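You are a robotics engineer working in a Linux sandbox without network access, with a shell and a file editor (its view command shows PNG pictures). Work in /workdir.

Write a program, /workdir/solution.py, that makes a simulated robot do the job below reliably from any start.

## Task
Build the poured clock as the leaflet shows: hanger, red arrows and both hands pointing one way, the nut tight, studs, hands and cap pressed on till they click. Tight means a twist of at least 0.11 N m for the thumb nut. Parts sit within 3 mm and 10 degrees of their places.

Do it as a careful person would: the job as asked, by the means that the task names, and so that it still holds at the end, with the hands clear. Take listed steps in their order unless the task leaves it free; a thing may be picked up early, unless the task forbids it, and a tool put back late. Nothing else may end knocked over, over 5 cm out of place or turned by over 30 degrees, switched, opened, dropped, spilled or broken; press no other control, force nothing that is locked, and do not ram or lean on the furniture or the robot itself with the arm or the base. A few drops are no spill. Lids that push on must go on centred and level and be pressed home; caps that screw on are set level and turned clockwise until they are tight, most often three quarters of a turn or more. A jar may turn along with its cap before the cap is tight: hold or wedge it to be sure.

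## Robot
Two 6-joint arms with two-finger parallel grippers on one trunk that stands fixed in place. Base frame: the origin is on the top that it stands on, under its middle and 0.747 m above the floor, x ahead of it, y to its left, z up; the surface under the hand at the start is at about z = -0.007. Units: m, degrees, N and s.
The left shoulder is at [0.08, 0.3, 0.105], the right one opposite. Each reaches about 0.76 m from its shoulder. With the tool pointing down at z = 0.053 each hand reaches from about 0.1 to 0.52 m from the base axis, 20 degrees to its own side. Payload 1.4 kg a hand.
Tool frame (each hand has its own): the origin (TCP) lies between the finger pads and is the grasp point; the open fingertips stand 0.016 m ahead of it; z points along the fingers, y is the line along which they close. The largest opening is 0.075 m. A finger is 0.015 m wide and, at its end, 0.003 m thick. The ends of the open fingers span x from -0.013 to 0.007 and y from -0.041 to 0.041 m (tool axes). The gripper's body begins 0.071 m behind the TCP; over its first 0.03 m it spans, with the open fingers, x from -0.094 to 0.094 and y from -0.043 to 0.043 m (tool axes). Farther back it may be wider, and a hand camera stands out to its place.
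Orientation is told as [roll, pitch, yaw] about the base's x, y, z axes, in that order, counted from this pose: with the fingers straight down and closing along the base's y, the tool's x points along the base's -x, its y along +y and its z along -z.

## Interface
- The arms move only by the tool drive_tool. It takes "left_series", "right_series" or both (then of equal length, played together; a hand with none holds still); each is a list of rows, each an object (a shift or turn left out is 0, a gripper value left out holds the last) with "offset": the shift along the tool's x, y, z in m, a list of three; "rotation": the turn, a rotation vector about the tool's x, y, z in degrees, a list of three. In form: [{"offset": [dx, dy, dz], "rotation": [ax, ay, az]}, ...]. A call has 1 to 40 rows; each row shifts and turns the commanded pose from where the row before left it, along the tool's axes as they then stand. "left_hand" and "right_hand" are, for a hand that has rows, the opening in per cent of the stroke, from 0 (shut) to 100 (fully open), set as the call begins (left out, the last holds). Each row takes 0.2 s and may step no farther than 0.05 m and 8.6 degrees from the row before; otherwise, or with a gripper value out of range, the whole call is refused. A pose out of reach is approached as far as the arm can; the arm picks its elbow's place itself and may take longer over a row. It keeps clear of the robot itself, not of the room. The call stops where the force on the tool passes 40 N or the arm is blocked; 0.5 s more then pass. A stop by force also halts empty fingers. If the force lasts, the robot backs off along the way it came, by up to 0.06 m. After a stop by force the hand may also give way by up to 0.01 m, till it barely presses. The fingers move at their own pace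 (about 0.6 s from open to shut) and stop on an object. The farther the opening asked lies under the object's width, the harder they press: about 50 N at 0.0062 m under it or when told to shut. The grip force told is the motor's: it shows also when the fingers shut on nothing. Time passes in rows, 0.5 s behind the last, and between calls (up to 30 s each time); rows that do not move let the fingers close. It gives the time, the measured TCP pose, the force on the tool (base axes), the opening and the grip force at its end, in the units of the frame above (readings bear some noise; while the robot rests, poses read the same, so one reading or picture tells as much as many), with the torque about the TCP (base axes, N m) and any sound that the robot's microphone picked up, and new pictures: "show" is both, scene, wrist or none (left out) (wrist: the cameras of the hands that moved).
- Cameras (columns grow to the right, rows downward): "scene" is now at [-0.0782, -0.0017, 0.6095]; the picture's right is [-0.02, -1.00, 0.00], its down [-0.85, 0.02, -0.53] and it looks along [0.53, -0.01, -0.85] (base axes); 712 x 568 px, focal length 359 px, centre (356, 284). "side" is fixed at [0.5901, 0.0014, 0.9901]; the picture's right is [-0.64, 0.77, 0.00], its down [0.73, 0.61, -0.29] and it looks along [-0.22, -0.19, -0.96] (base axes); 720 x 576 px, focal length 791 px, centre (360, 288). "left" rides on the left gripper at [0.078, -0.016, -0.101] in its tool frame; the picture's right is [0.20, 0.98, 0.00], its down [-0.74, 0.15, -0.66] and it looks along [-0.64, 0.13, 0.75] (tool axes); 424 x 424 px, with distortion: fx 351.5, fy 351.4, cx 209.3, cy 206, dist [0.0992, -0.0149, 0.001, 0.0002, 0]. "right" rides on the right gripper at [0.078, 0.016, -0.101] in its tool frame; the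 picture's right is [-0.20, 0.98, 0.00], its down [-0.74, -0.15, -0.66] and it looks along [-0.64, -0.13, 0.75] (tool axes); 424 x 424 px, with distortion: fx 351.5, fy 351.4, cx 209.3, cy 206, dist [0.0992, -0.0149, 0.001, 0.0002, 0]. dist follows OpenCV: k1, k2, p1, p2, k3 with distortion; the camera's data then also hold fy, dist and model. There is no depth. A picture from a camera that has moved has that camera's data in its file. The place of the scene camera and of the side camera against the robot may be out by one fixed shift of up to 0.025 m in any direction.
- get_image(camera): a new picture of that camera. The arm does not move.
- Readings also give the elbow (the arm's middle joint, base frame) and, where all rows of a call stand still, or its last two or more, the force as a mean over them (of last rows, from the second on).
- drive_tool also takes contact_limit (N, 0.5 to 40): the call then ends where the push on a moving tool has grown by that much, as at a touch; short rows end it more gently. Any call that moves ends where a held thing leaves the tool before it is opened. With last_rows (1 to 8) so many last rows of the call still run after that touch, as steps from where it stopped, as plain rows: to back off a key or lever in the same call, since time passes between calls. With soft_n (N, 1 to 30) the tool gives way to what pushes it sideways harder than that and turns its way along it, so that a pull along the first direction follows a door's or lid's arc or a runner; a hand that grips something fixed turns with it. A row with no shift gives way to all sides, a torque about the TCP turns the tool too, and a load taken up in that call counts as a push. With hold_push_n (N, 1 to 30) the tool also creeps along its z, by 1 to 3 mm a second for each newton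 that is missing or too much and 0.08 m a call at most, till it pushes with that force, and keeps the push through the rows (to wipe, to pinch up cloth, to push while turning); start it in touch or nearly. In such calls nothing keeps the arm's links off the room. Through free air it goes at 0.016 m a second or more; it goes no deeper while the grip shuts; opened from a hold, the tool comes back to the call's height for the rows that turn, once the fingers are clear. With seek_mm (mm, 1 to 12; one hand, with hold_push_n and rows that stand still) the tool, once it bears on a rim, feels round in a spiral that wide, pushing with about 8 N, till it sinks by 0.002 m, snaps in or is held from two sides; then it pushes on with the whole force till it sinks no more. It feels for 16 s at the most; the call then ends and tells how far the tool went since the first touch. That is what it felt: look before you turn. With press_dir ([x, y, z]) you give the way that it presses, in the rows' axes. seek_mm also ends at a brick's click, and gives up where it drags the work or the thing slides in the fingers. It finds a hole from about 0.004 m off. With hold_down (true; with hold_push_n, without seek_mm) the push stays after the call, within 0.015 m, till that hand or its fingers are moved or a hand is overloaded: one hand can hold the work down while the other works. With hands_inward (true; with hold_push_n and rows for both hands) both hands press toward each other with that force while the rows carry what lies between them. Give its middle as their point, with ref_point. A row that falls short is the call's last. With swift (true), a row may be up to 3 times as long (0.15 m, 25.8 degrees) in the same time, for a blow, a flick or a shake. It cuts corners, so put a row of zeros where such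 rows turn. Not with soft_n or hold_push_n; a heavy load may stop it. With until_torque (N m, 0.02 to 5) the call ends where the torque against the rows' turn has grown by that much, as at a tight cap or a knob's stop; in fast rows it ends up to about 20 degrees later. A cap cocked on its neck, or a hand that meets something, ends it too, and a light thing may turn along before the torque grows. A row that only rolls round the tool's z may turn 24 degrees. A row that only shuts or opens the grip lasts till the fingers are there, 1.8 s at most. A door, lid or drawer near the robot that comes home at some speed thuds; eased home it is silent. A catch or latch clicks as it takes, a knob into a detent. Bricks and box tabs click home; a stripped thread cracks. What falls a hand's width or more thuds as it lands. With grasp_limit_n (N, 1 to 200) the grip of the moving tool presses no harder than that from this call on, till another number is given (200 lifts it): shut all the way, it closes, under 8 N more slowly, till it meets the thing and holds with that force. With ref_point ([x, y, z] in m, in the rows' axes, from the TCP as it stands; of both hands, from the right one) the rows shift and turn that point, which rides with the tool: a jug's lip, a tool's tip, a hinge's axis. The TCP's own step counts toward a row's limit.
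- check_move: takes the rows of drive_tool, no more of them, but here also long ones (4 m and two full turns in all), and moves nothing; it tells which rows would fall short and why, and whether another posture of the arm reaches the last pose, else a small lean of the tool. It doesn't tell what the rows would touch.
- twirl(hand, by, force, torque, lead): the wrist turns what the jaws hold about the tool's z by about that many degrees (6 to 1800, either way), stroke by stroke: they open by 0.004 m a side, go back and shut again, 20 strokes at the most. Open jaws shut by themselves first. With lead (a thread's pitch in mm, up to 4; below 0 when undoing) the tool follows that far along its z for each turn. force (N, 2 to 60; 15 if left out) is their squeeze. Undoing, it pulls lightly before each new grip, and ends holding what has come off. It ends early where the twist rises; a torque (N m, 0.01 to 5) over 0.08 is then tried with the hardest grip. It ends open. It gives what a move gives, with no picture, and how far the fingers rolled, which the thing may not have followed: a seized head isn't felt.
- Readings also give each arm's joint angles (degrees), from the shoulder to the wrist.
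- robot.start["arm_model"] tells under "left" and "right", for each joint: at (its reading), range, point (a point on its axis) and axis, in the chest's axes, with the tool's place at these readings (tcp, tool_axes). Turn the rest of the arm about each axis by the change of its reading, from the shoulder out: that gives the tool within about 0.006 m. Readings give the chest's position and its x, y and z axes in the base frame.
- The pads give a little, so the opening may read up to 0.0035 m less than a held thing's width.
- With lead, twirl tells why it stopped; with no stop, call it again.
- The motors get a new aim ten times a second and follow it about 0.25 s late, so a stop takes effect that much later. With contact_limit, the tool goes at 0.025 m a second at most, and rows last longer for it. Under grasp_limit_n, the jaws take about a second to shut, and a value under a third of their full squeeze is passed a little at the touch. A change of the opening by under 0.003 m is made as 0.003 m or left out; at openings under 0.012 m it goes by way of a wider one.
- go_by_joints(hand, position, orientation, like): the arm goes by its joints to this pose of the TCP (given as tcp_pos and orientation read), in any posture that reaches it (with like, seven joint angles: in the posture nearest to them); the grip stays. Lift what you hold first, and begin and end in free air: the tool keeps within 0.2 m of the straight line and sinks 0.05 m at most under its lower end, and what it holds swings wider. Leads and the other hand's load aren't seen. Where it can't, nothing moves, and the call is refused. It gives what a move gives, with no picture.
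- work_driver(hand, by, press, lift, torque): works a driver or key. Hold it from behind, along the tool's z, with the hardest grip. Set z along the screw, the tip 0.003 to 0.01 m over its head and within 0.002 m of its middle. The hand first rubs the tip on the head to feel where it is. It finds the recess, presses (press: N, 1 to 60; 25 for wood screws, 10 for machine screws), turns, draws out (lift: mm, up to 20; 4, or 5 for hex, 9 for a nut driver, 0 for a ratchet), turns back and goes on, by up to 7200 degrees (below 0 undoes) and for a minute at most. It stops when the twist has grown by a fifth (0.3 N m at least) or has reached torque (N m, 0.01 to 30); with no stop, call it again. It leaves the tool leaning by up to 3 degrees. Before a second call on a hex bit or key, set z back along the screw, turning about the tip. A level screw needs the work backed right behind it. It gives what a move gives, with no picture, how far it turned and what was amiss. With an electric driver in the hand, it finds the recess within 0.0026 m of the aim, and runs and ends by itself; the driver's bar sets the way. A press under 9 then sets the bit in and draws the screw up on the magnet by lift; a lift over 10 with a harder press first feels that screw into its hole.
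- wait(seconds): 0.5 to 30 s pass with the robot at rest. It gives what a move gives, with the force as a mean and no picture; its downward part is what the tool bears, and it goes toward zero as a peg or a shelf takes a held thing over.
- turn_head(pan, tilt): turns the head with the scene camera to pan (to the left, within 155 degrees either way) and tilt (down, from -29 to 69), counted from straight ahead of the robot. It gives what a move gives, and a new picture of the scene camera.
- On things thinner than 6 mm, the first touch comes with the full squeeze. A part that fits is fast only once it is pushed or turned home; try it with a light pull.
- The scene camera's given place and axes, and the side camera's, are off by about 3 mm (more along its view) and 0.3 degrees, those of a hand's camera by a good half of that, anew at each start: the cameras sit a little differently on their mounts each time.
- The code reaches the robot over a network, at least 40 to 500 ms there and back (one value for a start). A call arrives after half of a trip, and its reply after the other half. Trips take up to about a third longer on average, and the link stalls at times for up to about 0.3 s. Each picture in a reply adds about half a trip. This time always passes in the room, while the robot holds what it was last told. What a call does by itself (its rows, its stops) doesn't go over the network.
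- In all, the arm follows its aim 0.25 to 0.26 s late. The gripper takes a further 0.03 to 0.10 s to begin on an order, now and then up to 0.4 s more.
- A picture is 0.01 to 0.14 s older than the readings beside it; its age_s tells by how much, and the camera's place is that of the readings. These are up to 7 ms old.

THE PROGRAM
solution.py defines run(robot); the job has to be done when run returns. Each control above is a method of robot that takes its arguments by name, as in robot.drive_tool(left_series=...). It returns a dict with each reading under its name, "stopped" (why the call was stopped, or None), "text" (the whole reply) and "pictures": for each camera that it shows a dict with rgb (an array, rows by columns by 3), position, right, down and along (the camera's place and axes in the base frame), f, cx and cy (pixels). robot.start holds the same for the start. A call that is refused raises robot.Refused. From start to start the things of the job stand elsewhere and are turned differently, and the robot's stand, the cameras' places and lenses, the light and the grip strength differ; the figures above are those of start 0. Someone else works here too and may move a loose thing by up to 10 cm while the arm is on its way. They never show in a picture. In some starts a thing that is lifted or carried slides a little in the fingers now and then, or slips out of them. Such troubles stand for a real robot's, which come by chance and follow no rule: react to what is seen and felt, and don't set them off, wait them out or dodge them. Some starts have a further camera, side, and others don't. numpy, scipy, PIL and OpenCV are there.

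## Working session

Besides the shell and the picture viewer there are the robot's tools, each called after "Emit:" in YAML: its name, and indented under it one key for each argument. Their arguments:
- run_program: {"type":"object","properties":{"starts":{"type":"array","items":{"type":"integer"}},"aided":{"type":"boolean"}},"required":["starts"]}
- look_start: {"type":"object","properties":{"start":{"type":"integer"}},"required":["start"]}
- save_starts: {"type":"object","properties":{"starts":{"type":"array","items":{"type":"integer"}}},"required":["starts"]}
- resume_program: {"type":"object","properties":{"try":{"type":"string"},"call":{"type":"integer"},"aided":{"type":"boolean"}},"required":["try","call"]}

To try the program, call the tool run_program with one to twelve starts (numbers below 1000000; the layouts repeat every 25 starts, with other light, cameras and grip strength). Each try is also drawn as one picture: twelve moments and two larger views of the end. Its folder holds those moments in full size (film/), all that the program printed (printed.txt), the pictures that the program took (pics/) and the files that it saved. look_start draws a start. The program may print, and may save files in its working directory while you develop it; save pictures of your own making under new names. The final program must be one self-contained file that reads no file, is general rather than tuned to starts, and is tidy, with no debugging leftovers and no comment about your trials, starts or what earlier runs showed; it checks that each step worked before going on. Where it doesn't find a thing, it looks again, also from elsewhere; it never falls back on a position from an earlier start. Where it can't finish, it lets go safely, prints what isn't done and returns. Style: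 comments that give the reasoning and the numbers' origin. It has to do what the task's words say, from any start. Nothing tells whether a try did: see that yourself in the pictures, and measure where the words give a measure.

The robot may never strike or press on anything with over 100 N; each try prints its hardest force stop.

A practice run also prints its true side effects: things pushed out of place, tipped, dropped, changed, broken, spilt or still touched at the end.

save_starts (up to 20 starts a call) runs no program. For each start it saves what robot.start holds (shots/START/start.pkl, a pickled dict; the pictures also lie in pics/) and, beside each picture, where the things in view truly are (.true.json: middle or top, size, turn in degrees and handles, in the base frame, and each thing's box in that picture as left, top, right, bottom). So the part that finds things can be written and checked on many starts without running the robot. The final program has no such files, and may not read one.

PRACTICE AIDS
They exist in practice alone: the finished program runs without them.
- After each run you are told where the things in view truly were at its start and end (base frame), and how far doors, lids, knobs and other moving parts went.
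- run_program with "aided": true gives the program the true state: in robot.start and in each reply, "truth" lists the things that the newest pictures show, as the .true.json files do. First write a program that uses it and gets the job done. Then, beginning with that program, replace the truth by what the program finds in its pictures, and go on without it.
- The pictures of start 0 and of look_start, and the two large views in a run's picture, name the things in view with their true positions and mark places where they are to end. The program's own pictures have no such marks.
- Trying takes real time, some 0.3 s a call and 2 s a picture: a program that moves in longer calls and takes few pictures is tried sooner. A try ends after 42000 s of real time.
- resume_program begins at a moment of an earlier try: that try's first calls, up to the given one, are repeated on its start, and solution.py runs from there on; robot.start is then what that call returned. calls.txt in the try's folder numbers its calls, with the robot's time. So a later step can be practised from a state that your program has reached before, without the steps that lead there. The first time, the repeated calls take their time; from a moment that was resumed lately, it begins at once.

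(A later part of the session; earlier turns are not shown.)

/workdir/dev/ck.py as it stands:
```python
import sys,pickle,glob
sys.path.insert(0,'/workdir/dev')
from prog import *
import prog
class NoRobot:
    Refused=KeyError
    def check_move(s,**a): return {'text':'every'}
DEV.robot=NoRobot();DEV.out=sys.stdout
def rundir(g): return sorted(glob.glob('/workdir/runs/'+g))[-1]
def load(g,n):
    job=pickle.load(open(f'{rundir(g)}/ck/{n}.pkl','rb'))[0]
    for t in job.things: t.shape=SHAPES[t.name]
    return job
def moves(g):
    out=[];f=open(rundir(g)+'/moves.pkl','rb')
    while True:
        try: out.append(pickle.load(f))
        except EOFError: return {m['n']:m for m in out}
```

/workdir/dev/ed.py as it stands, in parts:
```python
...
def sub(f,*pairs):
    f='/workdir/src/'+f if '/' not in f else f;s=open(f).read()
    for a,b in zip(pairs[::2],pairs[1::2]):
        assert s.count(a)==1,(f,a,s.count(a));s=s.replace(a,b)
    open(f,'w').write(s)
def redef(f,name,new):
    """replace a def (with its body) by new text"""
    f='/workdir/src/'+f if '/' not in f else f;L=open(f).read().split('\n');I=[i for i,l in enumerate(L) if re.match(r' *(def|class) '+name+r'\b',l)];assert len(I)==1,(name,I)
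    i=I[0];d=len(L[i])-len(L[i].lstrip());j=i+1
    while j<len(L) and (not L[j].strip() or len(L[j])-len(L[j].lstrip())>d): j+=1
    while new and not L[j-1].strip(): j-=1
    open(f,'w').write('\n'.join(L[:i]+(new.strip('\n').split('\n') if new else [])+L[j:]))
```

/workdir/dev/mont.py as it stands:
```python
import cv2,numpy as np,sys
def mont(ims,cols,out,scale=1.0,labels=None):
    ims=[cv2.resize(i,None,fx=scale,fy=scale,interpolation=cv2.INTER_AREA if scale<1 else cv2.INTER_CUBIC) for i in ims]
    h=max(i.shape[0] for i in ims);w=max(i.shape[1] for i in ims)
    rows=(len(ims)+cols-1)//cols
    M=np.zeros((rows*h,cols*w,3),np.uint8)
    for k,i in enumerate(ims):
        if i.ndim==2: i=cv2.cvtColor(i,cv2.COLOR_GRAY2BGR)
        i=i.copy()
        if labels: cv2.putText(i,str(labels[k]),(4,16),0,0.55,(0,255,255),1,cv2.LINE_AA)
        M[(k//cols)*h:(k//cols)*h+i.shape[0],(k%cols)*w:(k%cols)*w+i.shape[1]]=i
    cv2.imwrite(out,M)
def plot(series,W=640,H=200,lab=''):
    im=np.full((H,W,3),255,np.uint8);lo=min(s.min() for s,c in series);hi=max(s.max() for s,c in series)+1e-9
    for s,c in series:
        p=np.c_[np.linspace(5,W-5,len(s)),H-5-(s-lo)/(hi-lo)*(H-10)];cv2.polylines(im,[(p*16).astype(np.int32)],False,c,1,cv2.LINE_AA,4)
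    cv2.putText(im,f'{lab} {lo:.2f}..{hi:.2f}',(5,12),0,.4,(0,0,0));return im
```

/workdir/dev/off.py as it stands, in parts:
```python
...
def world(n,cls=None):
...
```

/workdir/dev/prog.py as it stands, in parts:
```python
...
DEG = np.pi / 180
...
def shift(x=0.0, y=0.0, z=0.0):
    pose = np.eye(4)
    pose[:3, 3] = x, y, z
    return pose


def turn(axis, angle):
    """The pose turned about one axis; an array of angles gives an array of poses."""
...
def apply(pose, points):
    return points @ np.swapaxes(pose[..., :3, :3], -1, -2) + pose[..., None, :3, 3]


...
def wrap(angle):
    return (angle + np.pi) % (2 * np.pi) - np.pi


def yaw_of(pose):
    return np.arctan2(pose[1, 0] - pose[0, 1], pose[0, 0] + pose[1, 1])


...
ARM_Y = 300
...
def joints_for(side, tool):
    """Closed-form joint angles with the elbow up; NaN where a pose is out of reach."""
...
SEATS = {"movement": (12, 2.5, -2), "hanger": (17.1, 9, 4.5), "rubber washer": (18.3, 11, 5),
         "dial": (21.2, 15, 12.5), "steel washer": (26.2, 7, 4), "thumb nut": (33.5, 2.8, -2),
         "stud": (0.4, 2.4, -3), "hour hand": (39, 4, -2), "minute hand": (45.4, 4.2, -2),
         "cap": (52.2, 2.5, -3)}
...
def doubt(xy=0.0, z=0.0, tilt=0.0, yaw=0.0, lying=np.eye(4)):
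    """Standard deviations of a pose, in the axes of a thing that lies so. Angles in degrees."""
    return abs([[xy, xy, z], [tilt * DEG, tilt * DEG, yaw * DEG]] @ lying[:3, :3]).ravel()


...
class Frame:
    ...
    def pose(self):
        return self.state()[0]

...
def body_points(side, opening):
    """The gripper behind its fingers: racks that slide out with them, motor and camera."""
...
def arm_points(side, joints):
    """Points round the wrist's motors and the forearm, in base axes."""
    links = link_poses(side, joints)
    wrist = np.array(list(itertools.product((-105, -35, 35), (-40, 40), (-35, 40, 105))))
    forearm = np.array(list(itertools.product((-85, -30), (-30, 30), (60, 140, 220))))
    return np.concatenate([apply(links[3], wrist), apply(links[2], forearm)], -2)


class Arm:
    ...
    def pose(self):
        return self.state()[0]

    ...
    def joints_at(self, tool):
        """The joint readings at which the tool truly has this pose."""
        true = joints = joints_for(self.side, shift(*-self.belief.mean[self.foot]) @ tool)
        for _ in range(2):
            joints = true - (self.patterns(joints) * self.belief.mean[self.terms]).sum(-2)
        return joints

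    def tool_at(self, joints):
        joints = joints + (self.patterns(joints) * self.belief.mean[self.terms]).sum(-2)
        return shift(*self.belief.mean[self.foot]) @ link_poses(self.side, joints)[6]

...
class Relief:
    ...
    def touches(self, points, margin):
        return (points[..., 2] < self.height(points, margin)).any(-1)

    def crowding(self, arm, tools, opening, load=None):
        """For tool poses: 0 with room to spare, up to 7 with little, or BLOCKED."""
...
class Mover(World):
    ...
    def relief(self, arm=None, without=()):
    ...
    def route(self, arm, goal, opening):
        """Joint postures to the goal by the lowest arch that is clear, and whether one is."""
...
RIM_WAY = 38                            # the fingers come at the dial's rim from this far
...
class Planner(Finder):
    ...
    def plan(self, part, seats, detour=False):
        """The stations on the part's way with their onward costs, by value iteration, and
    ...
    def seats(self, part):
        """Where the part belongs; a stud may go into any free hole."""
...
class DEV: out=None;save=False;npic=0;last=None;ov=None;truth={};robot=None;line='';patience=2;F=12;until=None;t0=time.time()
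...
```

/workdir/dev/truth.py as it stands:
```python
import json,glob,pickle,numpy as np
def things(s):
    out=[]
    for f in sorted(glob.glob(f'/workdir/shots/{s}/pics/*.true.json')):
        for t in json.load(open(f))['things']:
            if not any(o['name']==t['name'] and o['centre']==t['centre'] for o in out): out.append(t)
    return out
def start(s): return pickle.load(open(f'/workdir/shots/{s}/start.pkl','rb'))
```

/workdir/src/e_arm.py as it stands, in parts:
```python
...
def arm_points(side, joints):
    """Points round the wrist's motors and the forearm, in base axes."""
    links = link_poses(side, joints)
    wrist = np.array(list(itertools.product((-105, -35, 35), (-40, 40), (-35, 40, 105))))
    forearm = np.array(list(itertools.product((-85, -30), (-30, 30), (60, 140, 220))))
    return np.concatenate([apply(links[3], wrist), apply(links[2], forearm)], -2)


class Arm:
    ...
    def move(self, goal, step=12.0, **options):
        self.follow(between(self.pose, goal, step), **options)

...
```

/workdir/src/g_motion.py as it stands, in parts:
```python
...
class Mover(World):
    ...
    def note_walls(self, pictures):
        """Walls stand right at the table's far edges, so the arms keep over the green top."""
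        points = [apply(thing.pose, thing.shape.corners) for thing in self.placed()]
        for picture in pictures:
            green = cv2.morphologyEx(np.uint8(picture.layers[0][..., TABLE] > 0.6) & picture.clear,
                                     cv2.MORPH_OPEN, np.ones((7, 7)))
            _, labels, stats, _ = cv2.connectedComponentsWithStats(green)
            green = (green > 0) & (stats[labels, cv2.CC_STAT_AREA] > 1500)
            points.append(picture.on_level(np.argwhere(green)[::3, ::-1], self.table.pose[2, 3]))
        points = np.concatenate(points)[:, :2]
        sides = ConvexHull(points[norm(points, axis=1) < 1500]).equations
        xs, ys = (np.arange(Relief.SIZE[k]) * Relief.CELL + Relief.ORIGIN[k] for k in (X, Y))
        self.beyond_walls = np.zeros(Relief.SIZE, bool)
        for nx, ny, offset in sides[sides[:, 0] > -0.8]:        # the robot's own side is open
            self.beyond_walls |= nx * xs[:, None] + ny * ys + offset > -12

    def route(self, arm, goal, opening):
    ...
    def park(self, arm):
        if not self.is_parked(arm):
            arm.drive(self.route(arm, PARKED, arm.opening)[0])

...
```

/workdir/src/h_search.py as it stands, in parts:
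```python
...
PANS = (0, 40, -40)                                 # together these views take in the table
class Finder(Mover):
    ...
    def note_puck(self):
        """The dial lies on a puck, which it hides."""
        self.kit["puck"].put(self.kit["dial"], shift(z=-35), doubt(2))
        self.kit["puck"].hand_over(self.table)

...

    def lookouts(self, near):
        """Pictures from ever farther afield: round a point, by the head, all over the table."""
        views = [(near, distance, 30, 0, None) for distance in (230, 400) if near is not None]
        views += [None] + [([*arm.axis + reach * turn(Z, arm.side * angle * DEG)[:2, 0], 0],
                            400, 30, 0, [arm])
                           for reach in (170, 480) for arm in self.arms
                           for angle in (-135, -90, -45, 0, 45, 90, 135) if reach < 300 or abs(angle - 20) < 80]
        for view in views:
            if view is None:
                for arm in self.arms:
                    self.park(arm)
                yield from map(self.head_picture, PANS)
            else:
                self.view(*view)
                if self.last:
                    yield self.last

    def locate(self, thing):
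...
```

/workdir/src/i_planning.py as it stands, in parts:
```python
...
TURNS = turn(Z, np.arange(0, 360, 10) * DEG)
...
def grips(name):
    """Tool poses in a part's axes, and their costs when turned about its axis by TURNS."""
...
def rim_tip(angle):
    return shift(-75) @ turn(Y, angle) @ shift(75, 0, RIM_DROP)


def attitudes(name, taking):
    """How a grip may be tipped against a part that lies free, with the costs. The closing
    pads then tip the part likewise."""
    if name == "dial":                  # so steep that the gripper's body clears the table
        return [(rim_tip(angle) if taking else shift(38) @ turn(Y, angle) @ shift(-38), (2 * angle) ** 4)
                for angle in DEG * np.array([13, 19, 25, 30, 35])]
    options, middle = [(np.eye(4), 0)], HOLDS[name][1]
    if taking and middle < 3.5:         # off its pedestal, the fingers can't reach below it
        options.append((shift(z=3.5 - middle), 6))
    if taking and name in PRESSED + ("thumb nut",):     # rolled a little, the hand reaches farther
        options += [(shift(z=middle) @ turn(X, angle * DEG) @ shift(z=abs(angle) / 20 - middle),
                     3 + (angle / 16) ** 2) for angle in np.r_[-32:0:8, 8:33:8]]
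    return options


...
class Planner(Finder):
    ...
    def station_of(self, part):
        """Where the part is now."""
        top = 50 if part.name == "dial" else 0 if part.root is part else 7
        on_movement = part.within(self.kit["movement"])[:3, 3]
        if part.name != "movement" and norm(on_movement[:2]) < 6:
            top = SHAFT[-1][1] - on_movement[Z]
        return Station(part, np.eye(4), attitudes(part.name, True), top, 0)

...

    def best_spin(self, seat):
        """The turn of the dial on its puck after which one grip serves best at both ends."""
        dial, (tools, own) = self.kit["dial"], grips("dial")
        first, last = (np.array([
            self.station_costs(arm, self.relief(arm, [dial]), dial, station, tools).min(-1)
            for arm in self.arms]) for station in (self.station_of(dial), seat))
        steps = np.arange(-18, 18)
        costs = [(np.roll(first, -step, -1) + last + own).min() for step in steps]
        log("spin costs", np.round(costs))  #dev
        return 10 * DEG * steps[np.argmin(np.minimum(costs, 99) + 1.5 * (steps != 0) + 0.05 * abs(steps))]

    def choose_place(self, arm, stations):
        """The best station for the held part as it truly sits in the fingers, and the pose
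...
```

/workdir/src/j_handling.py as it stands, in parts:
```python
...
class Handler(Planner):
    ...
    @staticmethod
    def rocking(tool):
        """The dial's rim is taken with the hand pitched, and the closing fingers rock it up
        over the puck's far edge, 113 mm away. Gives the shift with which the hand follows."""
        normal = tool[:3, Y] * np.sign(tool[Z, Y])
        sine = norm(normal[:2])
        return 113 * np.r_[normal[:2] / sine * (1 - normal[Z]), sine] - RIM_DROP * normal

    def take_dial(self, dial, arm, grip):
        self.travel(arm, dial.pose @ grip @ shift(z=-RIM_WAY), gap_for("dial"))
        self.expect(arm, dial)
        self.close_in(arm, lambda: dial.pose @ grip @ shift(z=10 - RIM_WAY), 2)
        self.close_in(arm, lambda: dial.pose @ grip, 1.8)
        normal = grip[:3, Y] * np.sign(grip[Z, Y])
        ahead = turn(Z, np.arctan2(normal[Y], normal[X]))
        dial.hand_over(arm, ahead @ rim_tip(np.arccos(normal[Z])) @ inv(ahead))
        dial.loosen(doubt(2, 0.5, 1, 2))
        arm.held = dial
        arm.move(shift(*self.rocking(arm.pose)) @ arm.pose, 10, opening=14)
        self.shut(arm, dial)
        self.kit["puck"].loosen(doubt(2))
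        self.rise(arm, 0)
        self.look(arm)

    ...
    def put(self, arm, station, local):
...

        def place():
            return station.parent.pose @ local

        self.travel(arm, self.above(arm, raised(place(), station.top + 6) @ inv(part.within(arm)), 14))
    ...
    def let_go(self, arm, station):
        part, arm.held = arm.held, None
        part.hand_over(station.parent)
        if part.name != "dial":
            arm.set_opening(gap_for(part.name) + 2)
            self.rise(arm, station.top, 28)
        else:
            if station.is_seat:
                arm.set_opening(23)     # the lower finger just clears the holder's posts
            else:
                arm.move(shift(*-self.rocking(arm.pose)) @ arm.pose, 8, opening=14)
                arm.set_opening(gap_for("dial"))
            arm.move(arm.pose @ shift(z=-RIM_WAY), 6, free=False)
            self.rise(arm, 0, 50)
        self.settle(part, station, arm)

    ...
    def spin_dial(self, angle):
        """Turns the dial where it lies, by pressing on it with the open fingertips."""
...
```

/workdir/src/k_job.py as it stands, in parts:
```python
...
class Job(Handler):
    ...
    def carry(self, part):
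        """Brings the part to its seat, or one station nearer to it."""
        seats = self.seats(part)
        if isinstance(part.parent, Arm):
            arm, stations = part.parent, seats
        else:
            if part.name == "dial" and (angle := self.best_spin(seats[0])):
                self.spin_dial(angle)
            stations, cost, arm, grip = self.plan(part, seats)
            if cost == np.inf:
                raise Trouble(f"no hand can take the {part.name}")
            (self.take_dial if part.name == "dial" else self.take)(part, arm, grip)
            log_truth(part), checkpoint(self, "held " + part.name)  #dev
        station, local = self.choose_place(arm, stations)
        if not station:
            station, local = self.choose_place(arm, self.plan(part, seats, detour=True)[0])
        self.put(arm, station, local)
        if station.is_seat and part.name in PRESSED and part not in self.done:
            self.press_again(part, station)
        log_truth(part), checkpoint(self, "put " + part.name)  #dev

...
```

```bash
cd /workdir/dev; cat > t1.py <<'E'
from ck import *
job=load('040_start22',210);d=job.kit['dial']
st,c,arm,grip=job.plan(d,job.seats(d))
tool=d.pose@grip@shift(z=-RIM_WAY);goal=arm.joints_at(tool);rel=job.relief(arm)
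print(job.route(arm,goal,75)[1])
T=arm.tool_at(np.linspace(arm.aim,goal,80));print(rel.crowding(arm,T,75))
E
OMP_NUM_THREADS=1 python t1.py; sed -n 207,214p ../runs/040_start22/calls.txt | cut -c1-250; grep -c check_move ../runs/040_*/calls.txt; grep -h " check " ../runs/040_*/log.txt | head
```

```text
plan dial left lean 90 way 35 tip 2 cost 4.1 pick 1.8 1 stations
  route arch 1 crowding 133.7 rows 16.5
False
[100 100 100 100 100 100 100 100 100 100 100 100 100   0   0   0   0   0   0   0   0   0   0   0   0   0   0   0   0   0   0   0   0   0   0   0   0   0   0   0   0   0   0   0   0   0   0   0   0
   0   0   0   0   0   0   0   0   0   0   0   0   0   0   0   0   0   0   0   0   0   0   0   0   0   0   0   0   0   0   0]
207 300.3 s drive_tool
208 300.5 s get_image
209 301.6 s check_move
210 304.3 s drive_tool
211 307.4 s drive_tool
212 307.6 s get_image
213 308.3 s check_move
214 310.7 s drive_tool
../runs/040_start1/calls.txt:140
../runs/040_start12/calls.txt:56
../runs/040_start22/calls.txt:48
../runs/040_start6/calls.txt:52
   check right hand would fall short: row 29, 30, 31, 32, 33, 34, 35, 36 (row 29: the arm would mee
   check right hand would fall short: row 29, 30, 31, 32, 33, 34, 35, 36 (row 29: the arm would mee
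   check right hand would fall short: row 34, 35, 36 (row 34: the arm would meet the robot's body; 
   check right hand would fall short: row 36 (row 36: the arm would meet the robot's body; short by
   check right hand would fall short: row 35, 36 (row 35: the arm would meet the robot's body; shor
   check right hand would fall short: row 36 (row 36: the arm would meet the robot's body; short by
   check right hand would fall short: row 35, 36 (row 35: the arm would meet the robot's body; shor
   check right hand would fall short: row 36 (row 36: the arm would meet the robot's body; short by
   check right hand would fall short: row 36 (row 36: the arm would meet the robot's body; short by
   check right hand would fall short: row 36 (row 36: the arm would meet the robot's body; short by
```

```bash
cd /workdir/dev; cat > t1.py <<'E'
from ck import *
job=load('040_start22',210);arm=job.arms[0];rel=job.relief(arm)
T=arm.tool_at(arm.aim[None]);b=apply(T,body_points(1,75))[0];a=arm_points(1,joints_for(1,T))[0]
print(T[0,:3,3].round(),[p.round() for p in np.r_[b,a] if rel.touches(p[None],1)][:5])
for x in (-100,100,300,500):
    i=int((x+350)/2);ys=np.flatnonzero(~job.beyond_walls[i])*2-950;print(x,ys.min(),ys.max())
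E
OMP_NUM_THREADS=1 python t1.py; python ov.py 040_start22 "[5,6,7]" 3 0.3 2>&1 | tail -1; cat ov.py
```

```text
[274. 301. 391.] [array([-29., 331., 456.])]
-100 -348 244
100 -600 400
300 -834 492
500 -810 240
"""ov.py RUN "pics" [cols] [scale] [x0,y0,x1,y1] [raw]"""
import sys,glob,cv2,pickle,numpy as np
from mont import mont
a=sys.argv;d=sorted(glob.glob(f'/workdir/runs/{a[1]}' if '_' in a[1] else '/workdir/runs/*'))[-1];I=list(eval(a[2]))
if 'raw' in a:
    import prog
    ims=[cv2.resize((255*(pickle.load(open(f'{d}/ov/{i:03d}.pkl','rb'))[2]['rgb'][...,::-1]/255.)**.75).astype(np.uint8),None,fx=2,fy=2,interpolation=cv2.INTER_CUBIC) for i in I]
else: ims=[cv2.imread(f'{d}/ov/{i:03d}.jpg') for i in I]
if len(a)>5 and a[5]!='raw': x0,y0,x1,y1=[2*v for v in eval(a[5])];ims=[i[y0:y1,x0:x1] for i in ims]
mont(ims,int(a[3]) if len(a)>3 else 3,'/workdir/v/a.png',float(a[4]) if len(a)>4 else .6,I)
```

View /workdir/v/a.png

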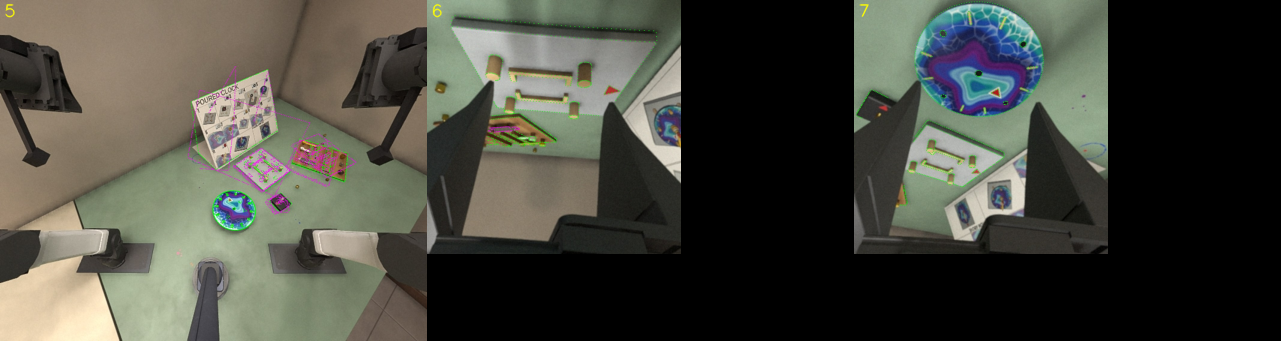

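```bash
cd /workdir/dev; cat > t1.py <<'E'
import cv2,numpy as np
from truth import start
from mont import mont
I=list(range(25))+[32,42,57,1007,1009]
mont([start(n)['pictures']['scene']['rgb'][...,::-1].copy() for n in I],6,'/workdir/v/a.png',0.28,I)
E
python t1.py; sed -n 1,110p ../src/d_vision.py
```

```text
# ------------------------------------------------------------------ pictures

def ramp(value, zero, one):
    return np.clip((value - zero) / (one - zero), 0, 1)


def chroma(rgb):
    """Log ratios red/green and blue/green, which shade hardly changes, and log brightness."""
    level = cv2.GaussianBlur(rgb.astype(np.float32), (0, 0), 0.7) + 6
    red, green, blue = np.moveaxis(np.log(level), -1, 0)
    return np.dstack([red - green, blue - green, np.log(level.mean(2))])


def table_colour(rgb):
    """The green top is the reference that takes out a camera's colour cast. A cast trades
    red for blue, so the sum of both ratios still tells green from grey."""
    pixels = chroma(rgb)[::3, ::3].reshape(-1, 3)
    red, blue, light = pixels.T
    green = (abs(red + blue + 0.29) < 0.13) & (abs(red - blue) < 0.55) & (light > 4.2)
    return np.median(pixels[green], 0) if green.mean() > 0.06 else None


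class Picture:
    def __init__(self, data, camera, reference):
        self.rgb, self.camera = data["rgb"], camera
        self.size = np.array(self.rgb.shape[1::-1])
        self.focal = np.array([data["f"], data.get("fy", data["f"])])
        self.centre = np.array([data["cx"], data["cy"]])
        self.lens = np.array(data.get("dist", np.zeros(5)), float)
        self.clear = np.ones(self.rgb.shape[:2], np.uint8)      # 0 where the robot is in the way
        # The square root evens out the grain; colour counts half as much again as brightness.
        root = np.sqrt(self.rgb.astype(np.float32) + 4)
        self.tone = 1.5 * root - 0.5 * root.mean(2, keepdims=True)
        self.layers = {0: np.dstack([*self.classes(reference), *self.edge_field()])}

    def classes(self, reference):
        """Membership of each colour class; the limits lie midway between the kit's colours."""
        red, blue, light = np.moveaxis(chroma(self.rgb) - np.float32(reference), -1, 0)
        neutral = np.hypot(red - 0.12, blue - 0.15)
        paling = 0 if isinstance(self.camera.parent, Arm) else 0.14     # of a stud seen from afar
        return [ramp(np.hypot(red, blue), 0.12, 0.06),
                ramp(neutral, 0.11, 0.05) * ramp(light, -0.55, -0.25),
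                ramp(neutral, 0.2, 0.12) * ramp(light, -0.25, -0.55),
                ramp(np.hypot(red - 0.13, blue - 0.07), 0.12, 0.06) * ramp(light, -0.45, -0.1),
                ramp(red - blue, 0.35, 0.5) * ramp(red, 0.8, 0.6) * ramp(blue, -0.65, -0.45),
                ramp(paling - blue - 0.5 * red, 0.29, 0.44) * ramp(red + paling, 0.89, 0.74),
                ramp(red, 0.5, 0.8) * ramp(blue, -0.35, -0.15) * ramp(red - blue, 0.2, 0.45),
                ramp(np.maximum(blue - 0.05, -red), 0.18, 0.35)]

    def edge_field(self):
        """Thin edges as vectors of twice their angle: blurred, lines stay and texture cancels."""
        smooth = cv2.GaussianBlur(self.tone, (0, 0), 0.9)
        dx, dy = cv2.Sobel(smooth, -1, 1, 0) / 8, cv2.Sobel(smooth, -1, 0, 1) / 8
        cosine, sine = (dx * dx - dy * dy).sum(2), 2 * (dx * dy).sum(2)
        power = np.hypot(cosine, sine) + 1e-9
        strength = np.sqrt(power)
        weight = ramp(strength, 0.06, 0.25) * ramp(
            strength / cv2.dilate(strength, np.ones((3, 3))), 0.6, 1.0) / power
        return cosine * weight, sine * weight

    def patches(self, thing):
        """Centres and areas of the patches that have the thing's colour."""
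        member = self.layers[0][..., int(thing.shape.spots[0, 3])] * self.clear
        _, labels, _, centres = cv2.connectedComponentsWithStats(
            cv2.morphologyEx(np.uint8(member > 0.3), cv2.MORPH_CLOSE, np.ones((3, 3))))
        areas = np.bincount(labels.ravel(), member.ravel())
        keep = np.flatnonzero(areas[1:] > 1.5) + 1
        return centres[keep], areas[keep]

    def project(self, points):
        """Pixels of points in camera axes; those behind it land far outside."""
        flat = points[..., :2] / np.maximum(points[..., 2:], 1e-3)
        r2 = np.minimum((flat ** 2).sum(-1, keepdims=True), 2)
        k1, k2, p1, p2, _ = self.lens
        skew = np.clip(2 * flat @ [[p2], [p1]], -0.1, 0.1)
        return (flat * (1 + k1 * r2 + k2 * r2 ** 2 + skew) + r2 * [p2, p1]) * self.focal + self.centre

    def on_level(self, pixels, z):
        """Where the pixels' rays meet a level plane, in base axes."""
        flat = cv2.undistortPoints(((pixels - self.centre) / self.focal)[:, None], np.eye(3),
                                   self.lens)[:, 0]
        pose = self.camera.pose
        rays = np.c_[flat, np.ones(len(flat))] @ pose[:3, :3].T
        return pose[:3, 3] + rays * ((z - pose[2, 3]) / np.minimum(rays[:, 2:], -1e-3))

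    def shows(self, pixels, masked=True):
        inside = ((pixels > 3) & (pixels < self.size - 4)).all(-1)
        if not masked:
            return inside
        cell = np.where(inside[..., None], pixels + 0.5, 0).astype(int)
        return inside & (self.clear[cell[..., 1], cell[..., 0]] > 0)

    def sample(self, pixels, layer, blur):
        """Values of the colour classes (0 to 7) or of the edge field (8, 9), blurred."""
        if blur not in self.layers:
            full = self.layers[0] * self.clear[..., None]
            small = full if blur < 3 else cv2.blur(full, (3, 3))[::2, ::2]
            self.layers[blur] = cv2.GaussianBlur(small, (0, 0), blur if blur < 3 else blur / 2)
        inside = self.shows(pixels, False)
        cell = np.where(inside[..., None], pixels / (1 if blur < 3 else 2) + 0.5, 0).astype(int)
        return self.layers[blur][cell[..., 1], cell[..., 0], layer] * inside

    def along_edge(self, pixels, normals, blur):
        """How much edge there is at the pixels that runs across the normals."""
        nx, ny = normals.T
        return (self.sample(pixels, 8, blur) * (nx * nx - ny * ny)
                + self.sample(pixels, 9, blur) * 2 * nx * ny)

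    def colour_match(self, poses, spots, blur):
        pixels = self.project(apply(poses, spots[:, :3]))
```

View /workdir/v/a.png

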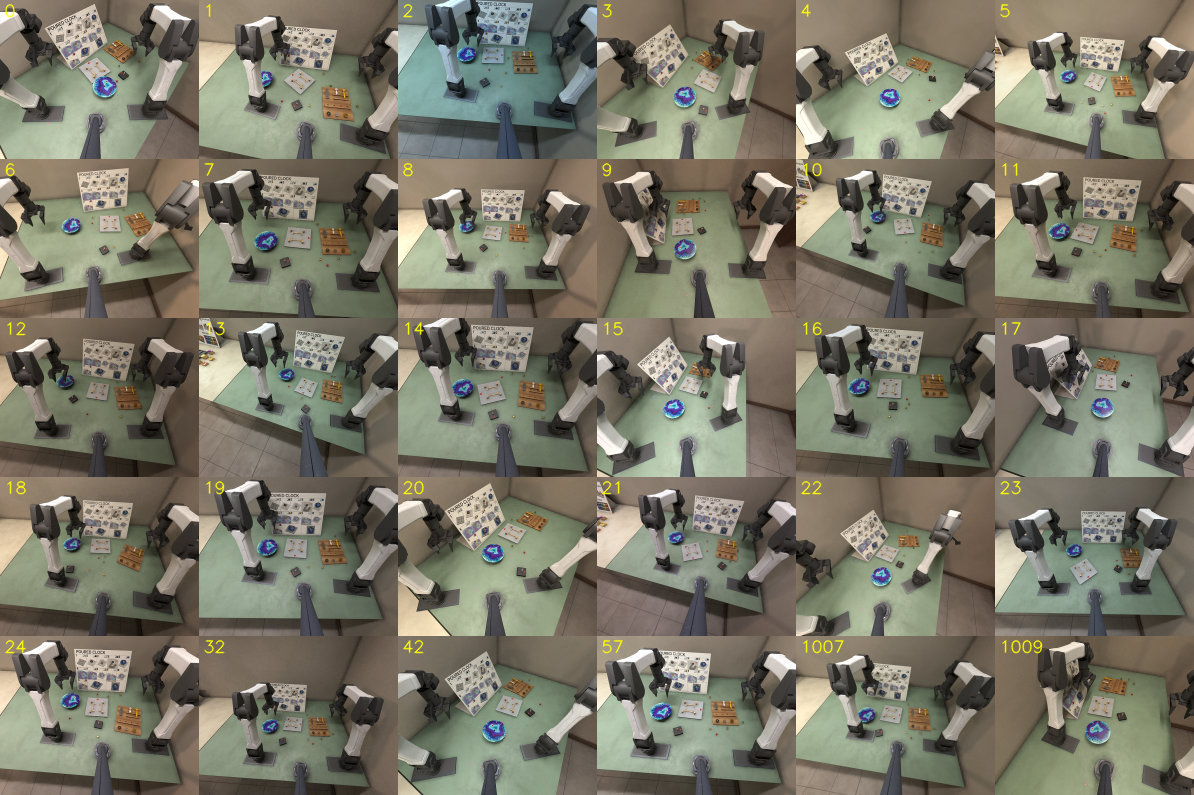

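```bash
cd /workdir; cp -r src /tmp/src_040; cd dev; cat > e.py <<'E'
from ed import *
sub('g_motion.py','''        """Walls stand right at the table's far edges, so the arms keep over the green top."""
''','''        """The green top stands in a corner, with walls behind the leaflet and to its right."""
''','''        for nx, ny, offset in sides[sides[:, 0] > -0.8]:        # the robot's own side is open
            self.beyond_walls |= nx * xs[:, None] + ny * ys + offset > -12
''','''        leaflet = self.kit["leaflet"]
        corner = leaflet.pose[:2, :2].sum(1) if leaflet.parent else np.array([1, -0.5])
        for nx, ny, offset in sides[sides[:, :2] @ corner > -0.5]:
            self.beyond_walls |= nx * xs[:, None] + ny * ys + offset > -12
        self.beyond_walls &= (xs[:, None] > 330) | (abs(abs(ys) - ARM_Y) > 70)     # the parked arms
''')
sub('e_arm.py','''(-30, 30), (60, 140, 220))))''','''(-30, 30), (-10, 70, 150, 220))))''')
redef('h_search.py','lookouts','''
    def lookouts(self, near):
        """Pictures from ever farther afield: round a point, by the head, all over the table."""
        views = [(near, distance, 30) for distance in (230, 400) if near is not None] + [None]
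        for reach, angles in ((170, (-90, -45, 0, 45, 90)), (480, (-45, 0, 45, 90))):
            views += [([*arm.axis + reach * turn(Z, arm.side * angle * DEG)[:2, X], 0], 400, 30, 0, [arm])
                      for arm in self.arms for angle in angles]
        for view in views:
            if view is None:
                for arm in self.arms:
                    self.park(arm)
                yield from map(self.head_picture, PANS)
            else:
                self.view(*view)
                if self.last:
                    yield self.last
''')
redef('i_planning.py','best_spin','')
sub('i_planning.py','''        return [(rim_tip(angle) if taking else shift(38) @ turn(Y, angle) @ shift(-38), (2 * angle) ** 4)
                for angle in DEG * np.array([13, 19, 25, 30, 35])]''','''        return [(rim_tip(angle), (2 * angle) ** 4) for angle in DEG * np.arange(13, 36, 3)]''')
sub('k_job.py','''            if part.name == "dial" and (angle := self.best_spin(seats[0])):
                self.spin_dial(angle)
''','')
sub('j_handling.py','''    def rocking(tool):''','''    def rocking(dial):''','''        normal = tool[:3, Y] * np.sign(tool[Z, Y])
        sine''','''        normal = dial[:3, Z]
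        sine''','''        arm.move(shift(*self.rocking(arm.pose)) @ arm.pose, 10, opening=14)
''','''        half = shift(*self.rocking(dial.pose) / 2)
        start = arm.pose
        arm.move(half @ start, 10, opening=14)
        arm.move(half @ half @ start, 10, opening=0, grasp_limit_n=200)     # before it can slide off
''','''        def place():
            return station.parent.pose @ local
''','''        if part.name == "dial" and not station.is_seat:
            local = shift(*self.rocking(local)) @ local

        def place():
            return station.parent.pose @ local
''','''                arm.move(shift(*-self.rocking(arm.pose)) @ arm.pose, 8, opening=14)
''','''                half, start = shift(*self.rocking(part.pose) / -2), arm.pose
                arm.move(half @ start, 8, free=False)
                arm.move(half @ half @ start, 8, free=False, opening=14)
''')
E
PYTHONPATH=. python e.py; sed -i "s/^              if name=='dial'.*$//" t_plan.py; cat > t_dial.py <<'E'
from off import *
for n in eval(sys.argv[1]):
    j=world(n);j.note_puck();DEV.out=sys.stdout;print(n)
    for name in list(SEATS)[:3]:
        p=j.kit[name];s=j.seats(p)[0];p.put(s.parent,s.local,doubt())
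    p=j.kit['dial'];tools,_=grips('dial')
    for hop in range(4):
        st,c,a,g=j.plan(p,j.seats(p))
        if c==np.inf: break
        cand=(TURNS[:,None]@tools).reshape(-1,4,4);tips=j.station_of(p).tips;cand2=(TURNS[:,None,None]@tips@tools[:,None]).reshape(len(cand),-1,4,4);g0=cand[abs(cand2-g).sum((2,3)).min(1).argmin()]
        y0=yaw_of(p.pose);p.put(a,inv(g0),doubt());a.held=p;s,L=j.choose_place(a,st);a.held=None
        if s is None or s.is_seat: break
        p.put(s.parent,s.local@turn(Z,yaw_of(inv(s.local)@L)),doubt());print('  turned',round(wrap(yaw_of(p.pose)-y0)/DEG))
E
python build.py run; OMP_NUM_THREADS=1 python t_dial.py "[1,5,11,12,13,14,18,19,21,23]"
```

```text
1
plan dial right lean 90 way 19 tip 3 cost 21.1 pick 1.8 2 stations
  turned 20
plan dial right lean 90 way 17 tip 3 cost 13.3 pick 1.8 2 stations
  turned 40
plan dial right lean 90 way 15 tip 3 cost 4.4 pick 1.8 1 stations
5
plan dial right lean 90 way 27 tip 1 cost 12.0 pick 1.8 2 stations
  turned -50
plan dial left lean 90 way 27 tip 3 cost 4.1 pick 1.8 1 stations
11
plan dial right lean 90 way 18 tip 0 cost 15.3 pick 1.8 2 stations
  turned 70
plan dial right lean 90 way 13 tip 2 cost 4.6 pick 1.8 1 stations
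12
plan dial left lean 90 way 23 tip 7 cost 8.5 pick 1.7 1 stations
13
plan dial right lean 90 way 22 tip 4 cost 12.6 pick 1.8 2 stations
  turned -40
plan dial right lean 90 way 30 tip 3 cost 4.6 pick 1.8 1 stations
14
plan dial right lean 90 way 30 tip 5 cost 23.9 pick 2.4 2 stations
  turned -60
plan dial right lean 90 way 1 tip 0 cost 14.3 pick 2.4 2 stations
  turned -70
plan dial right lean 90 way 6 tip 3 cost 4.5 pick 2.4 1 stations
18
plan dial right lean 90 way 17 tip 0 cost 14.3 pick 1.8 2 stations
  turned 70
plan dial right lean 90 way 11 tip 0 cost 5.5 pick 1.8 1 stations
19
plan dial right lean 90 way 22 tip 5 cost 13.8 pick 2.0 2 stations
  turned -60
plan dial right lean 90 way 29 tip 3 cost 5.5 pick 2.0 1 stations
21
plan dial left lean 90 way 15 tip 3 cost 11.9 pick 1.8 2 stations
  turned -20
plan dial right lean 90 way 29 tip 1 cost 4.3 pick 1.8 1 stations
23
plan dial right lean 90 way 24 tip 3 cost 12.8 pick 1.8 2 stations
  turned -70
plan dial right lean 90 way 32 tip 2 cost 4.0 pick 1.8 1 stations
```

Emit:
run_program:
  starts: [1,22,19,13]
  aided: true

```text
start 1: the program ran to its end; ended at 558 s after 535 calls; force stops 0; side effects: none; picture: runs/041_start1/film.png
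truly, at the start (base frame, m): clock holder middle [0.33, 0.126, 0.01], turned -28.0 degrees; clock movement middle [0.136, 0.09, 0.022], turned 42.0 degrees; steel hanger middle [0.27, -0.088, 0.013], turned -80.0 degrees; rubber washer middle [0.133, -0.111, 0.013], turned -170.0 degrees; poured dial middle [0.252, 0.389, 0.031], turned -116.0 degrees; steel washer middle [0.142, -0.161, 0.013], turned -170.0 degrees; thumb nut middle [0.15, -0.21, 0.016], turned -170.0 degrees; hour stud middle [0.448, -0.043, 0.001], turned 27.0 degrees; hour stud middle [0.345, -0.11, 0.0], turned -81.0 degrees; hour stud middle [0.153, 0.012, 0.001], turned -6.0 degrees; hour stud middle [0.233, -0.287, 0.001], turned -136.0 degrees; hour hand middle [0.299, -0.149, 0.015], turned 100.0 degrees; minute hand middle [0.293, -0.201, 0.015], turned 100.0 degrees; red cap middle [0.135, 0.195, 0.0], turned 170.0 degrees; leaflet middle [0.568, 0.141, 0.127], turned -84.0 degrees; parts board middle [0.227, -0.156, 0.006], turned -80.0 degrees
truly, at the end (base frame, m): clock holder middle [0.33, 0.126, 0.01], turned -28.0 degrees; clock movement middle [0.325, 0.114, 0.034], turned -28.0 degrees; steel hanger middle [0.334, 0.135, 0.023], turned -26.0 degrees; rubber washer middle [0.325, 0.113, 0.025], turned -162.0 degrees; poured dial middle [0.325, 0.113, 0.029], turned -29.0 degrees; steel washer middle [0.142, -0.161, 0.013], turned -170.0 degrees; thumb nut middle [0.15, -0.21, 0.016], turned -170.0 degrees; hour stud middle [0.448, -0.043, 0.001], turned 27.0 degrees; hour stud middle [0.345, -0.11, 0.0], turned -81.0 degrees; hour stud middle [0.153, 0.012, 0.001], turned -6.0 degrees; hour stud middle [0.233, -0.287, 0.001], turned -136.0 degrees; hour hand middle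 [0.299, -0.149, 0.015], turned 100.0 degrees; minute hand middle [0.293, -0.201, 0.015], turned 100.0 degrees; red cap middle [0.135, 0.195, 0.0], turned 170.0 degrees; wooden puck middle [0.252, 0.39, 0.011], turned -154.0 degrees; parts board middle [0.227, -0.156, 0.006], turned -80.0 degrees
the hanger went down beside its place
the right hand does not get to where it is sent
the right arm stopped: right hand out of reach, approached as far as the arm can
the right arm stopped: stopped in row 19 (right hand): the arm was blocked (forearm on something outside); the commanded pose is now the measured one
the right arm stopped: stopped in row 19 (right hand): the arm was blocked (forearm on something outside); the commanded pose is now the measured one
the right arm stopped: stopped in row 19 (right hand): the arm was blocked; the commanded pose is now the measured one
Stopping: the steel washer could not be put in its place.
Not done: steel washer, thumb nut, stud, stud, stud, stud, hour hand, minute hand, cap

start 22: the program ran to its end; ended at 632 s after 456 calls; force stops 0; side effects: none; picture: runs/041_start22/film.png
truly, at the start (base frame, m): clock holder middle [0.422, -0.221, 0.011], turned -53.0 degrees; clock movement middle [0.252, -0.262, 0.023], turned 32.0 degrees; steel hanger middle [0.454, -0.423, 0.014], turned -28.0 degrees; rubber washer middle [0.389, -0.546, 0.014], turned -118.0 degrees; poured dial middle [0.209, -0.079, 0.032], turned -71.0 degrees; steel washer middle [0.434, -0.57, 0.014], turned -118.0 degrees; thumb nut middle [0.478, -0.593, 0.017], turned -118.0 degrees; hour stud middle [0.322, -0.347, 0.002], turned 0.0 degrees; hour stud middle [0.571, -0.541, 0.002], turned 49.0 degrees; hour stud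 middle [0.638, -0.579, 0.002], turned 174.0 degrees; hour stud middle [0.36, -0.484, 0.002], turned -15.0 degrees; hour hand middle [0.52, -0.438, 0.016], turned 152.0 degrees; minute hand middle [0.558, -0.474, 0.016], turned 152.0 degrees; red cap middle [0.249, -0.145, 0.001], turned -142.0 degrees; parts board middle [0.482, -0.499, 0.007], turned -28.0 degrees
truly, at the end (base frame, m): clock holder middle [0.422, -0.221, 0.011], turned -53.0 degrees; clock movement middle [0.412, -0.228, 0.035], turned -53.0 degrees; steel hanger middle [0.43, -0.213, 0.024], turned -52.0 degrees; rubber washer middle [0.412, -0.227, 0.026], turned -77.0 degrees; poured dial middle [0.411, -0.228, 0.03], turned -55.0 degrees; steel washer middle [0.434, -0.57, 0.014], turned -118.0 degrees; thumb nut middle [0.478, -0.593, 0.017], turned -118.0 degrees; hour stud middle [0.322, -0.347, 0.002], turned 0.0 degrees; hour stud middle [0.571, -0.541, 0.002], turned 49.0 degrees; hour stud middle [0.583, -0.624, 0.002], turned 79.0 degrees; hour stud middle [0.36, -0.484, 0.002], turned -15.0 degrees; hour hand middle [0.52, -0.438, 0.016], turned 152.0 degrees; minute hand middle [0.558, -0.474, 0.016], turned 152.0 degrees; red cap middle [0.249, -0.145, 0.001], turned -142.0 degrees
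the dial does not follow the fingers
the dial does not follow the fingers
the dial does not follow the fingers
Stopping: the dial could not be put in its place.
Not done: dial, steel washer, thumb nut, stud, stud, stud, stud, hour hand, minute hand, cap

start 19: the program ran to its end; ended at 1238 s after 833 calls; force stops 0; side effects: none; picture: runs/041_start19/film.png
truly, at the start (base frame, m): clock holder middle [0.317, 0.087, 0.014], turned 91.0 degrees; clock movement middle [0.119, 0.063, 0.026], turned 37.0 degrees; steel hanger middle [0.365, -0.125, 0.016], turned -80.0 degrees; rubber washer middle [0.228, -0.148, 0.017], turned -170.0 degrees; poured dial middle [0.28, 0.299, 0.035], turned -110.0 degrees; steel washer middle [0.236, -0.197, 0.016], turned -170.0 degrees; thumb nut middle [0.245, -0.246, 0.019], turned -170.0 degrees; hour stud middle [0.318, -0.171, 0.012], turned 156.0 degrees; hour stud middle [0.165, -0.02, 0.004], turned 99.0 degrees; hour stud middle [0.173, -0.119, 0.004], turned 9.0 degrees; hour stud middle [0.48, -0.233, 0.004], turned -128.0 degrees; hour hand middle [0.393, -0.186, 0.018], turned 100.0 degrees; minute hand middle [0.388, -0.237, 0.018], turned 100.0 degrees; red cap middle [0.119, 0.356, 0.003], turned 112.0 degrees; wooden puck middle [0.28, 0.299, 0.015], turned -150.0 degrees; parts board middle [0.322, -0.193, 0.01], turned -80.0 degrees
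truly, at the end (base frame, m): clock holder middle [0.317, 0.087, 0.014], turned 91.0 degrees; clock movement middle [0.33, 0.087, 0.038], turned 91.0 degrees; steel hanger middle [0.306, 0.086, 0.027], turned 90.0 degrees; rubber washer middle [0.33, 0.086, 0.029], turned -79.0 degrees; poured dial middle [0.33, 0.086, 0.033], turned 91.0 degrees; steel washer middle [0.33, 0.087, 0.036], turned -141.0 degrees; thumb nut middle [0.33, 0.087, 0.041], turned -118.0 degrees; hour stud middle [0.33, 0.026, 0.037], turned -173.0 degrees; hour stud middle [0.27, 0.085, 0.038], turned 130.0 degrees; hour stud middle [0.329, 0.146, 0.037], turned 51.0 degrees; hour stud middle [0.39, 0.087, 0.037], turned -88.0 degrees; hour hand middle [0.314, 0.086, 0.051], turned 94.0 degrees; minute hand middle [0.3, 0.084, 0.058], turned 94.0 degrees; red cap middle [0.119, 0.356, 0.003], turned 112.0 degrees; wooden puck middle [0.282, 0.297, 0.015], turned -150.0 degrees; parts board middle [0.322, -0.193, 0.01], turned -80.0 degrees
a pose is out of the right arm's reach
the stud went down beside its place
the cap is nowhere to be seen
the cap is nowhere to be seen
the cap is nowhere to be seen
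Stopping: the cap could not be put in its place.
Not done: cap

start 13: the program ran to its end; ended at 284 s after 199 calls; force stops 0; side effects: none; picture: runs/041_start13/film.png
truly, at the start (base frame, m): clock holder middle [0.319, 0.038, 0.007], turned 77.0 degrees; clock movement middle [0.104, 0.01, 0.019], turned -120.0 degrees; steel hanger middle [0.389, -0.141, 0.009], turned -93.0 degrees; rubber washer middle [0.251, -0.134, 0.01], turned 177.0 degrees; poured dial middle [0.41, 0.252, 0.028], turned -163.0 degrees; steel washer middle [0.248, -0.184, 0.009], turned 177.0 degrees; thumb nut middle [0.245, -0.234, 0.012], turned 177.0 degrees; hour stud middle [0.501, -0.193, -0.003], turned 177.0 degrees; hour stud middle [0.194, 0.061, -0.003], turned 85.0 degrees; hour stud middle [0.503, -0.223, -0.003], turned 162.0 degrees; hour stud middle [0.268, -0.269, 0.005], turned 167.0 degrees; hour hand middle [0.404, -0.207, 0.012], turned 87.0 degrees; minute hand middle [0.387, -0.257, 0.012], turned 87.0 degrees; red cap middle [0.293, 0.203, -0.004], turned -129.0 degrees; wooden puck middle [0.41, 0.252, 0.008], turned 157.0 degrees; parts board middle [0.332, -0.198, 0.003], turned -93.0 degrees
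truly, at the end (base frame, m): clock holder middle [0.319, 0.038, 0.007], turned 77.0 degrees; clock movement middle [0.33, 0.035, 0.031], turned 77.0 degrees; steel hanger middle [0.306, 0.04, 0.02], turned 77.0 degrees; rubber washer middle [0.33, 0.035, 0.022], turned -173.0 degrees; poured dial middle [0.41, 0.252, 0.028], turned -163.0 degrees; steel washer middle [0.248, -0.184, 0.009], turned 177.0 degrees; thumb nut middle [0.245, -0.234, 0.012], turned 177.0 degrees; hour stud middle [0.501, -0.193, -0.003], turned 177.0 degrees; hour stud middle [0.194, 0.061, -0.003], turned 85.0 degrees; hour stud middle [0.503, -0.223, -0.003], turned 162.0 degrees; hour stud middle [0.268, -0.269, 0.005], turned 167.0 degrees; hour hand middle [0.404, -0.207, 0.012], turned 87.0 degrees; minute hand middle [0.387, -0.257, 0.012], turned 87.0 degrees; red cap middle [0.293, 0.203, -0.004], turned -129.0 degrees; wooden puck middle [0.41, 0.252, 0.008], turned 157.0 degrees; parts board middle [0.332, -0.199, 0.003], turned -93.0 degrees
the dial is not seen where it should be
the dial is not seen where it should be
the dial is not seen where it should be
Stopping: the dial could not be put in its place.
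Not done: dial, steel washer, thumb nut, stud, stud, stud, stud, hour hand, minute hand, cap
```

```bash
cd /workdir; dev/G 041_start1 "held hanger" "put hanger" t | cut -c1-330; echo; dev/G 041_start1 "put rubber" "plan steel" t | cut -c1-250;  dev/G 041_start1 "plan steel" "blocked" cm | cut -c1-200 | head -40
```

```text
== held hanger call 180 real 154s [-0.7 1.0 41.3] ~ [1.5 -1.5 32.9] [-0.6 0.9 26.0] [-0.8 1.1 23.2] ~ [0.4 2.2 25.7] ~ [-1.1 0.9 20.8] [2.2 2.1 20.3] ~ [2.3 2.0 20.3] ~ [2.9 1.1 7.9] [3 3.3 3.5]
TROUBLE the hanger went down beside its place
== trouble call 208 real 212s [0.4 -0.1 38.6] [0.4 0.6 30.2] [0.7 1.3 24.5] ~ [0.8 1.6 20.6] [1.8 4.8 20.8] ~ [-1.4 -1.4 10.8] [-0.2 0.3 2.5]
hanger [334 135 24] yaw -27 tilt 0 | est [334.1 128.8 26.5] yaw -27.5 tilt 0.5
== put hanger call 236 real 272s

== put rubber washer call 271 real 309s
plan dial right lean 90 way 21 tip 3 cost 21.4 pick 1.8 2 stations
route arch 0.12 crowding 0.2 rows 12.8
dial [250 390 57] yaw -118 tilt 23 | est [252.7 387 60.7] yaw -116.4 tilt 22.5
== held dial call 291 real 328s
TROUBLE the right hand does not get to where it is sent
== trouble call 316 real 362s
plan dial left lean 90 way 0 tip 0 cost inf pick inf 2 stations [1.1 0.1 2.3]
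dial [252 393 31] yaw -84 tilt 0 | est [254.4 386.8 35.4] yaw -84.5 tilt 0.2
== put dial call 339 real 407s
plan dial right lean 90 way 16 tip 4 cost 12.7 pick 1.8 2 stations
TROUBLE the right arm stopped: right hand out of reach, approached as far as the arm can
== trouble call 350 real 413s
check right hand would fall short: row 8, 9, 10, 11 (row 8: the arm would meet the other arm; sh
plan dial right lean 90 way 18 tip 3 cost 13 pick 1.8 2 stations
route arch 1 crowding 0.3 rows 23.8
dial [251 395 54] yaw -83 tilt 23 | est [252.8 390.9 58] yaw -83 tilt 23.2
== held dial call 396 real 444s [0.8 -0.1 -2.9]
dial [249 388 31] yaw -55 tilt 0 | est [252.8 383.6 35] yaw -56.5 tilt 0.3
== put dial call 421 real 474s
plan dial right lean 90 way 15 tip 3 cost 4.5 pick 1.8 1 stations
route arch 0.12 crowding 0.2 rows 4.6
dial [249 389 58] yaw -53 tilt 23 | est [251.5 385.7 61.9] yaw -56 tilt 25
== held dial call 441 real 488s [-0.5 0.8 28.7] [-1.2 0.0 17.5] [-0.7 0.3 12.4]
dial [325 113 29] yaw -29 tilt 0 | est [324.4 106.3 31.9] yaw -29.4 tilt 0.4
== put dial call 466 real 526s
spin 1.5
dial [325 113 29] yaw -29 tilt 0 | est [324.4 106.3 31.9] yaw -29.4 tilt 0.4
check left hand would fall short: row 7, 8, 9, 10, 11 (row 7: the arm would meet the other arm;
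check left hand would fall short: row 7, 8, 9, 10, 11 (row 7: the arm would meet the other arm;
check left hand would fall short: row 7, 8, 9, 10, 11 (row 7: the arm would meet the other arm;
plan steel washer right lean 20 way 20 tip 0 cost 1.2 pick 0 1 stations
plan steel washer right lean 20 way 20 tip 0 cost 1.2 pick 0 1 stations
route arch 1 crowding 27.6 rows 17.1
c476 r 19r at [135.4 -159.3 58.4] lag [1.4 -9.7 -1.8] F [1 0 -0] op 38.6  stopped in row 19 (right hand): the arm was blocked (forearm on something outside); the commanded pose is now the me
```

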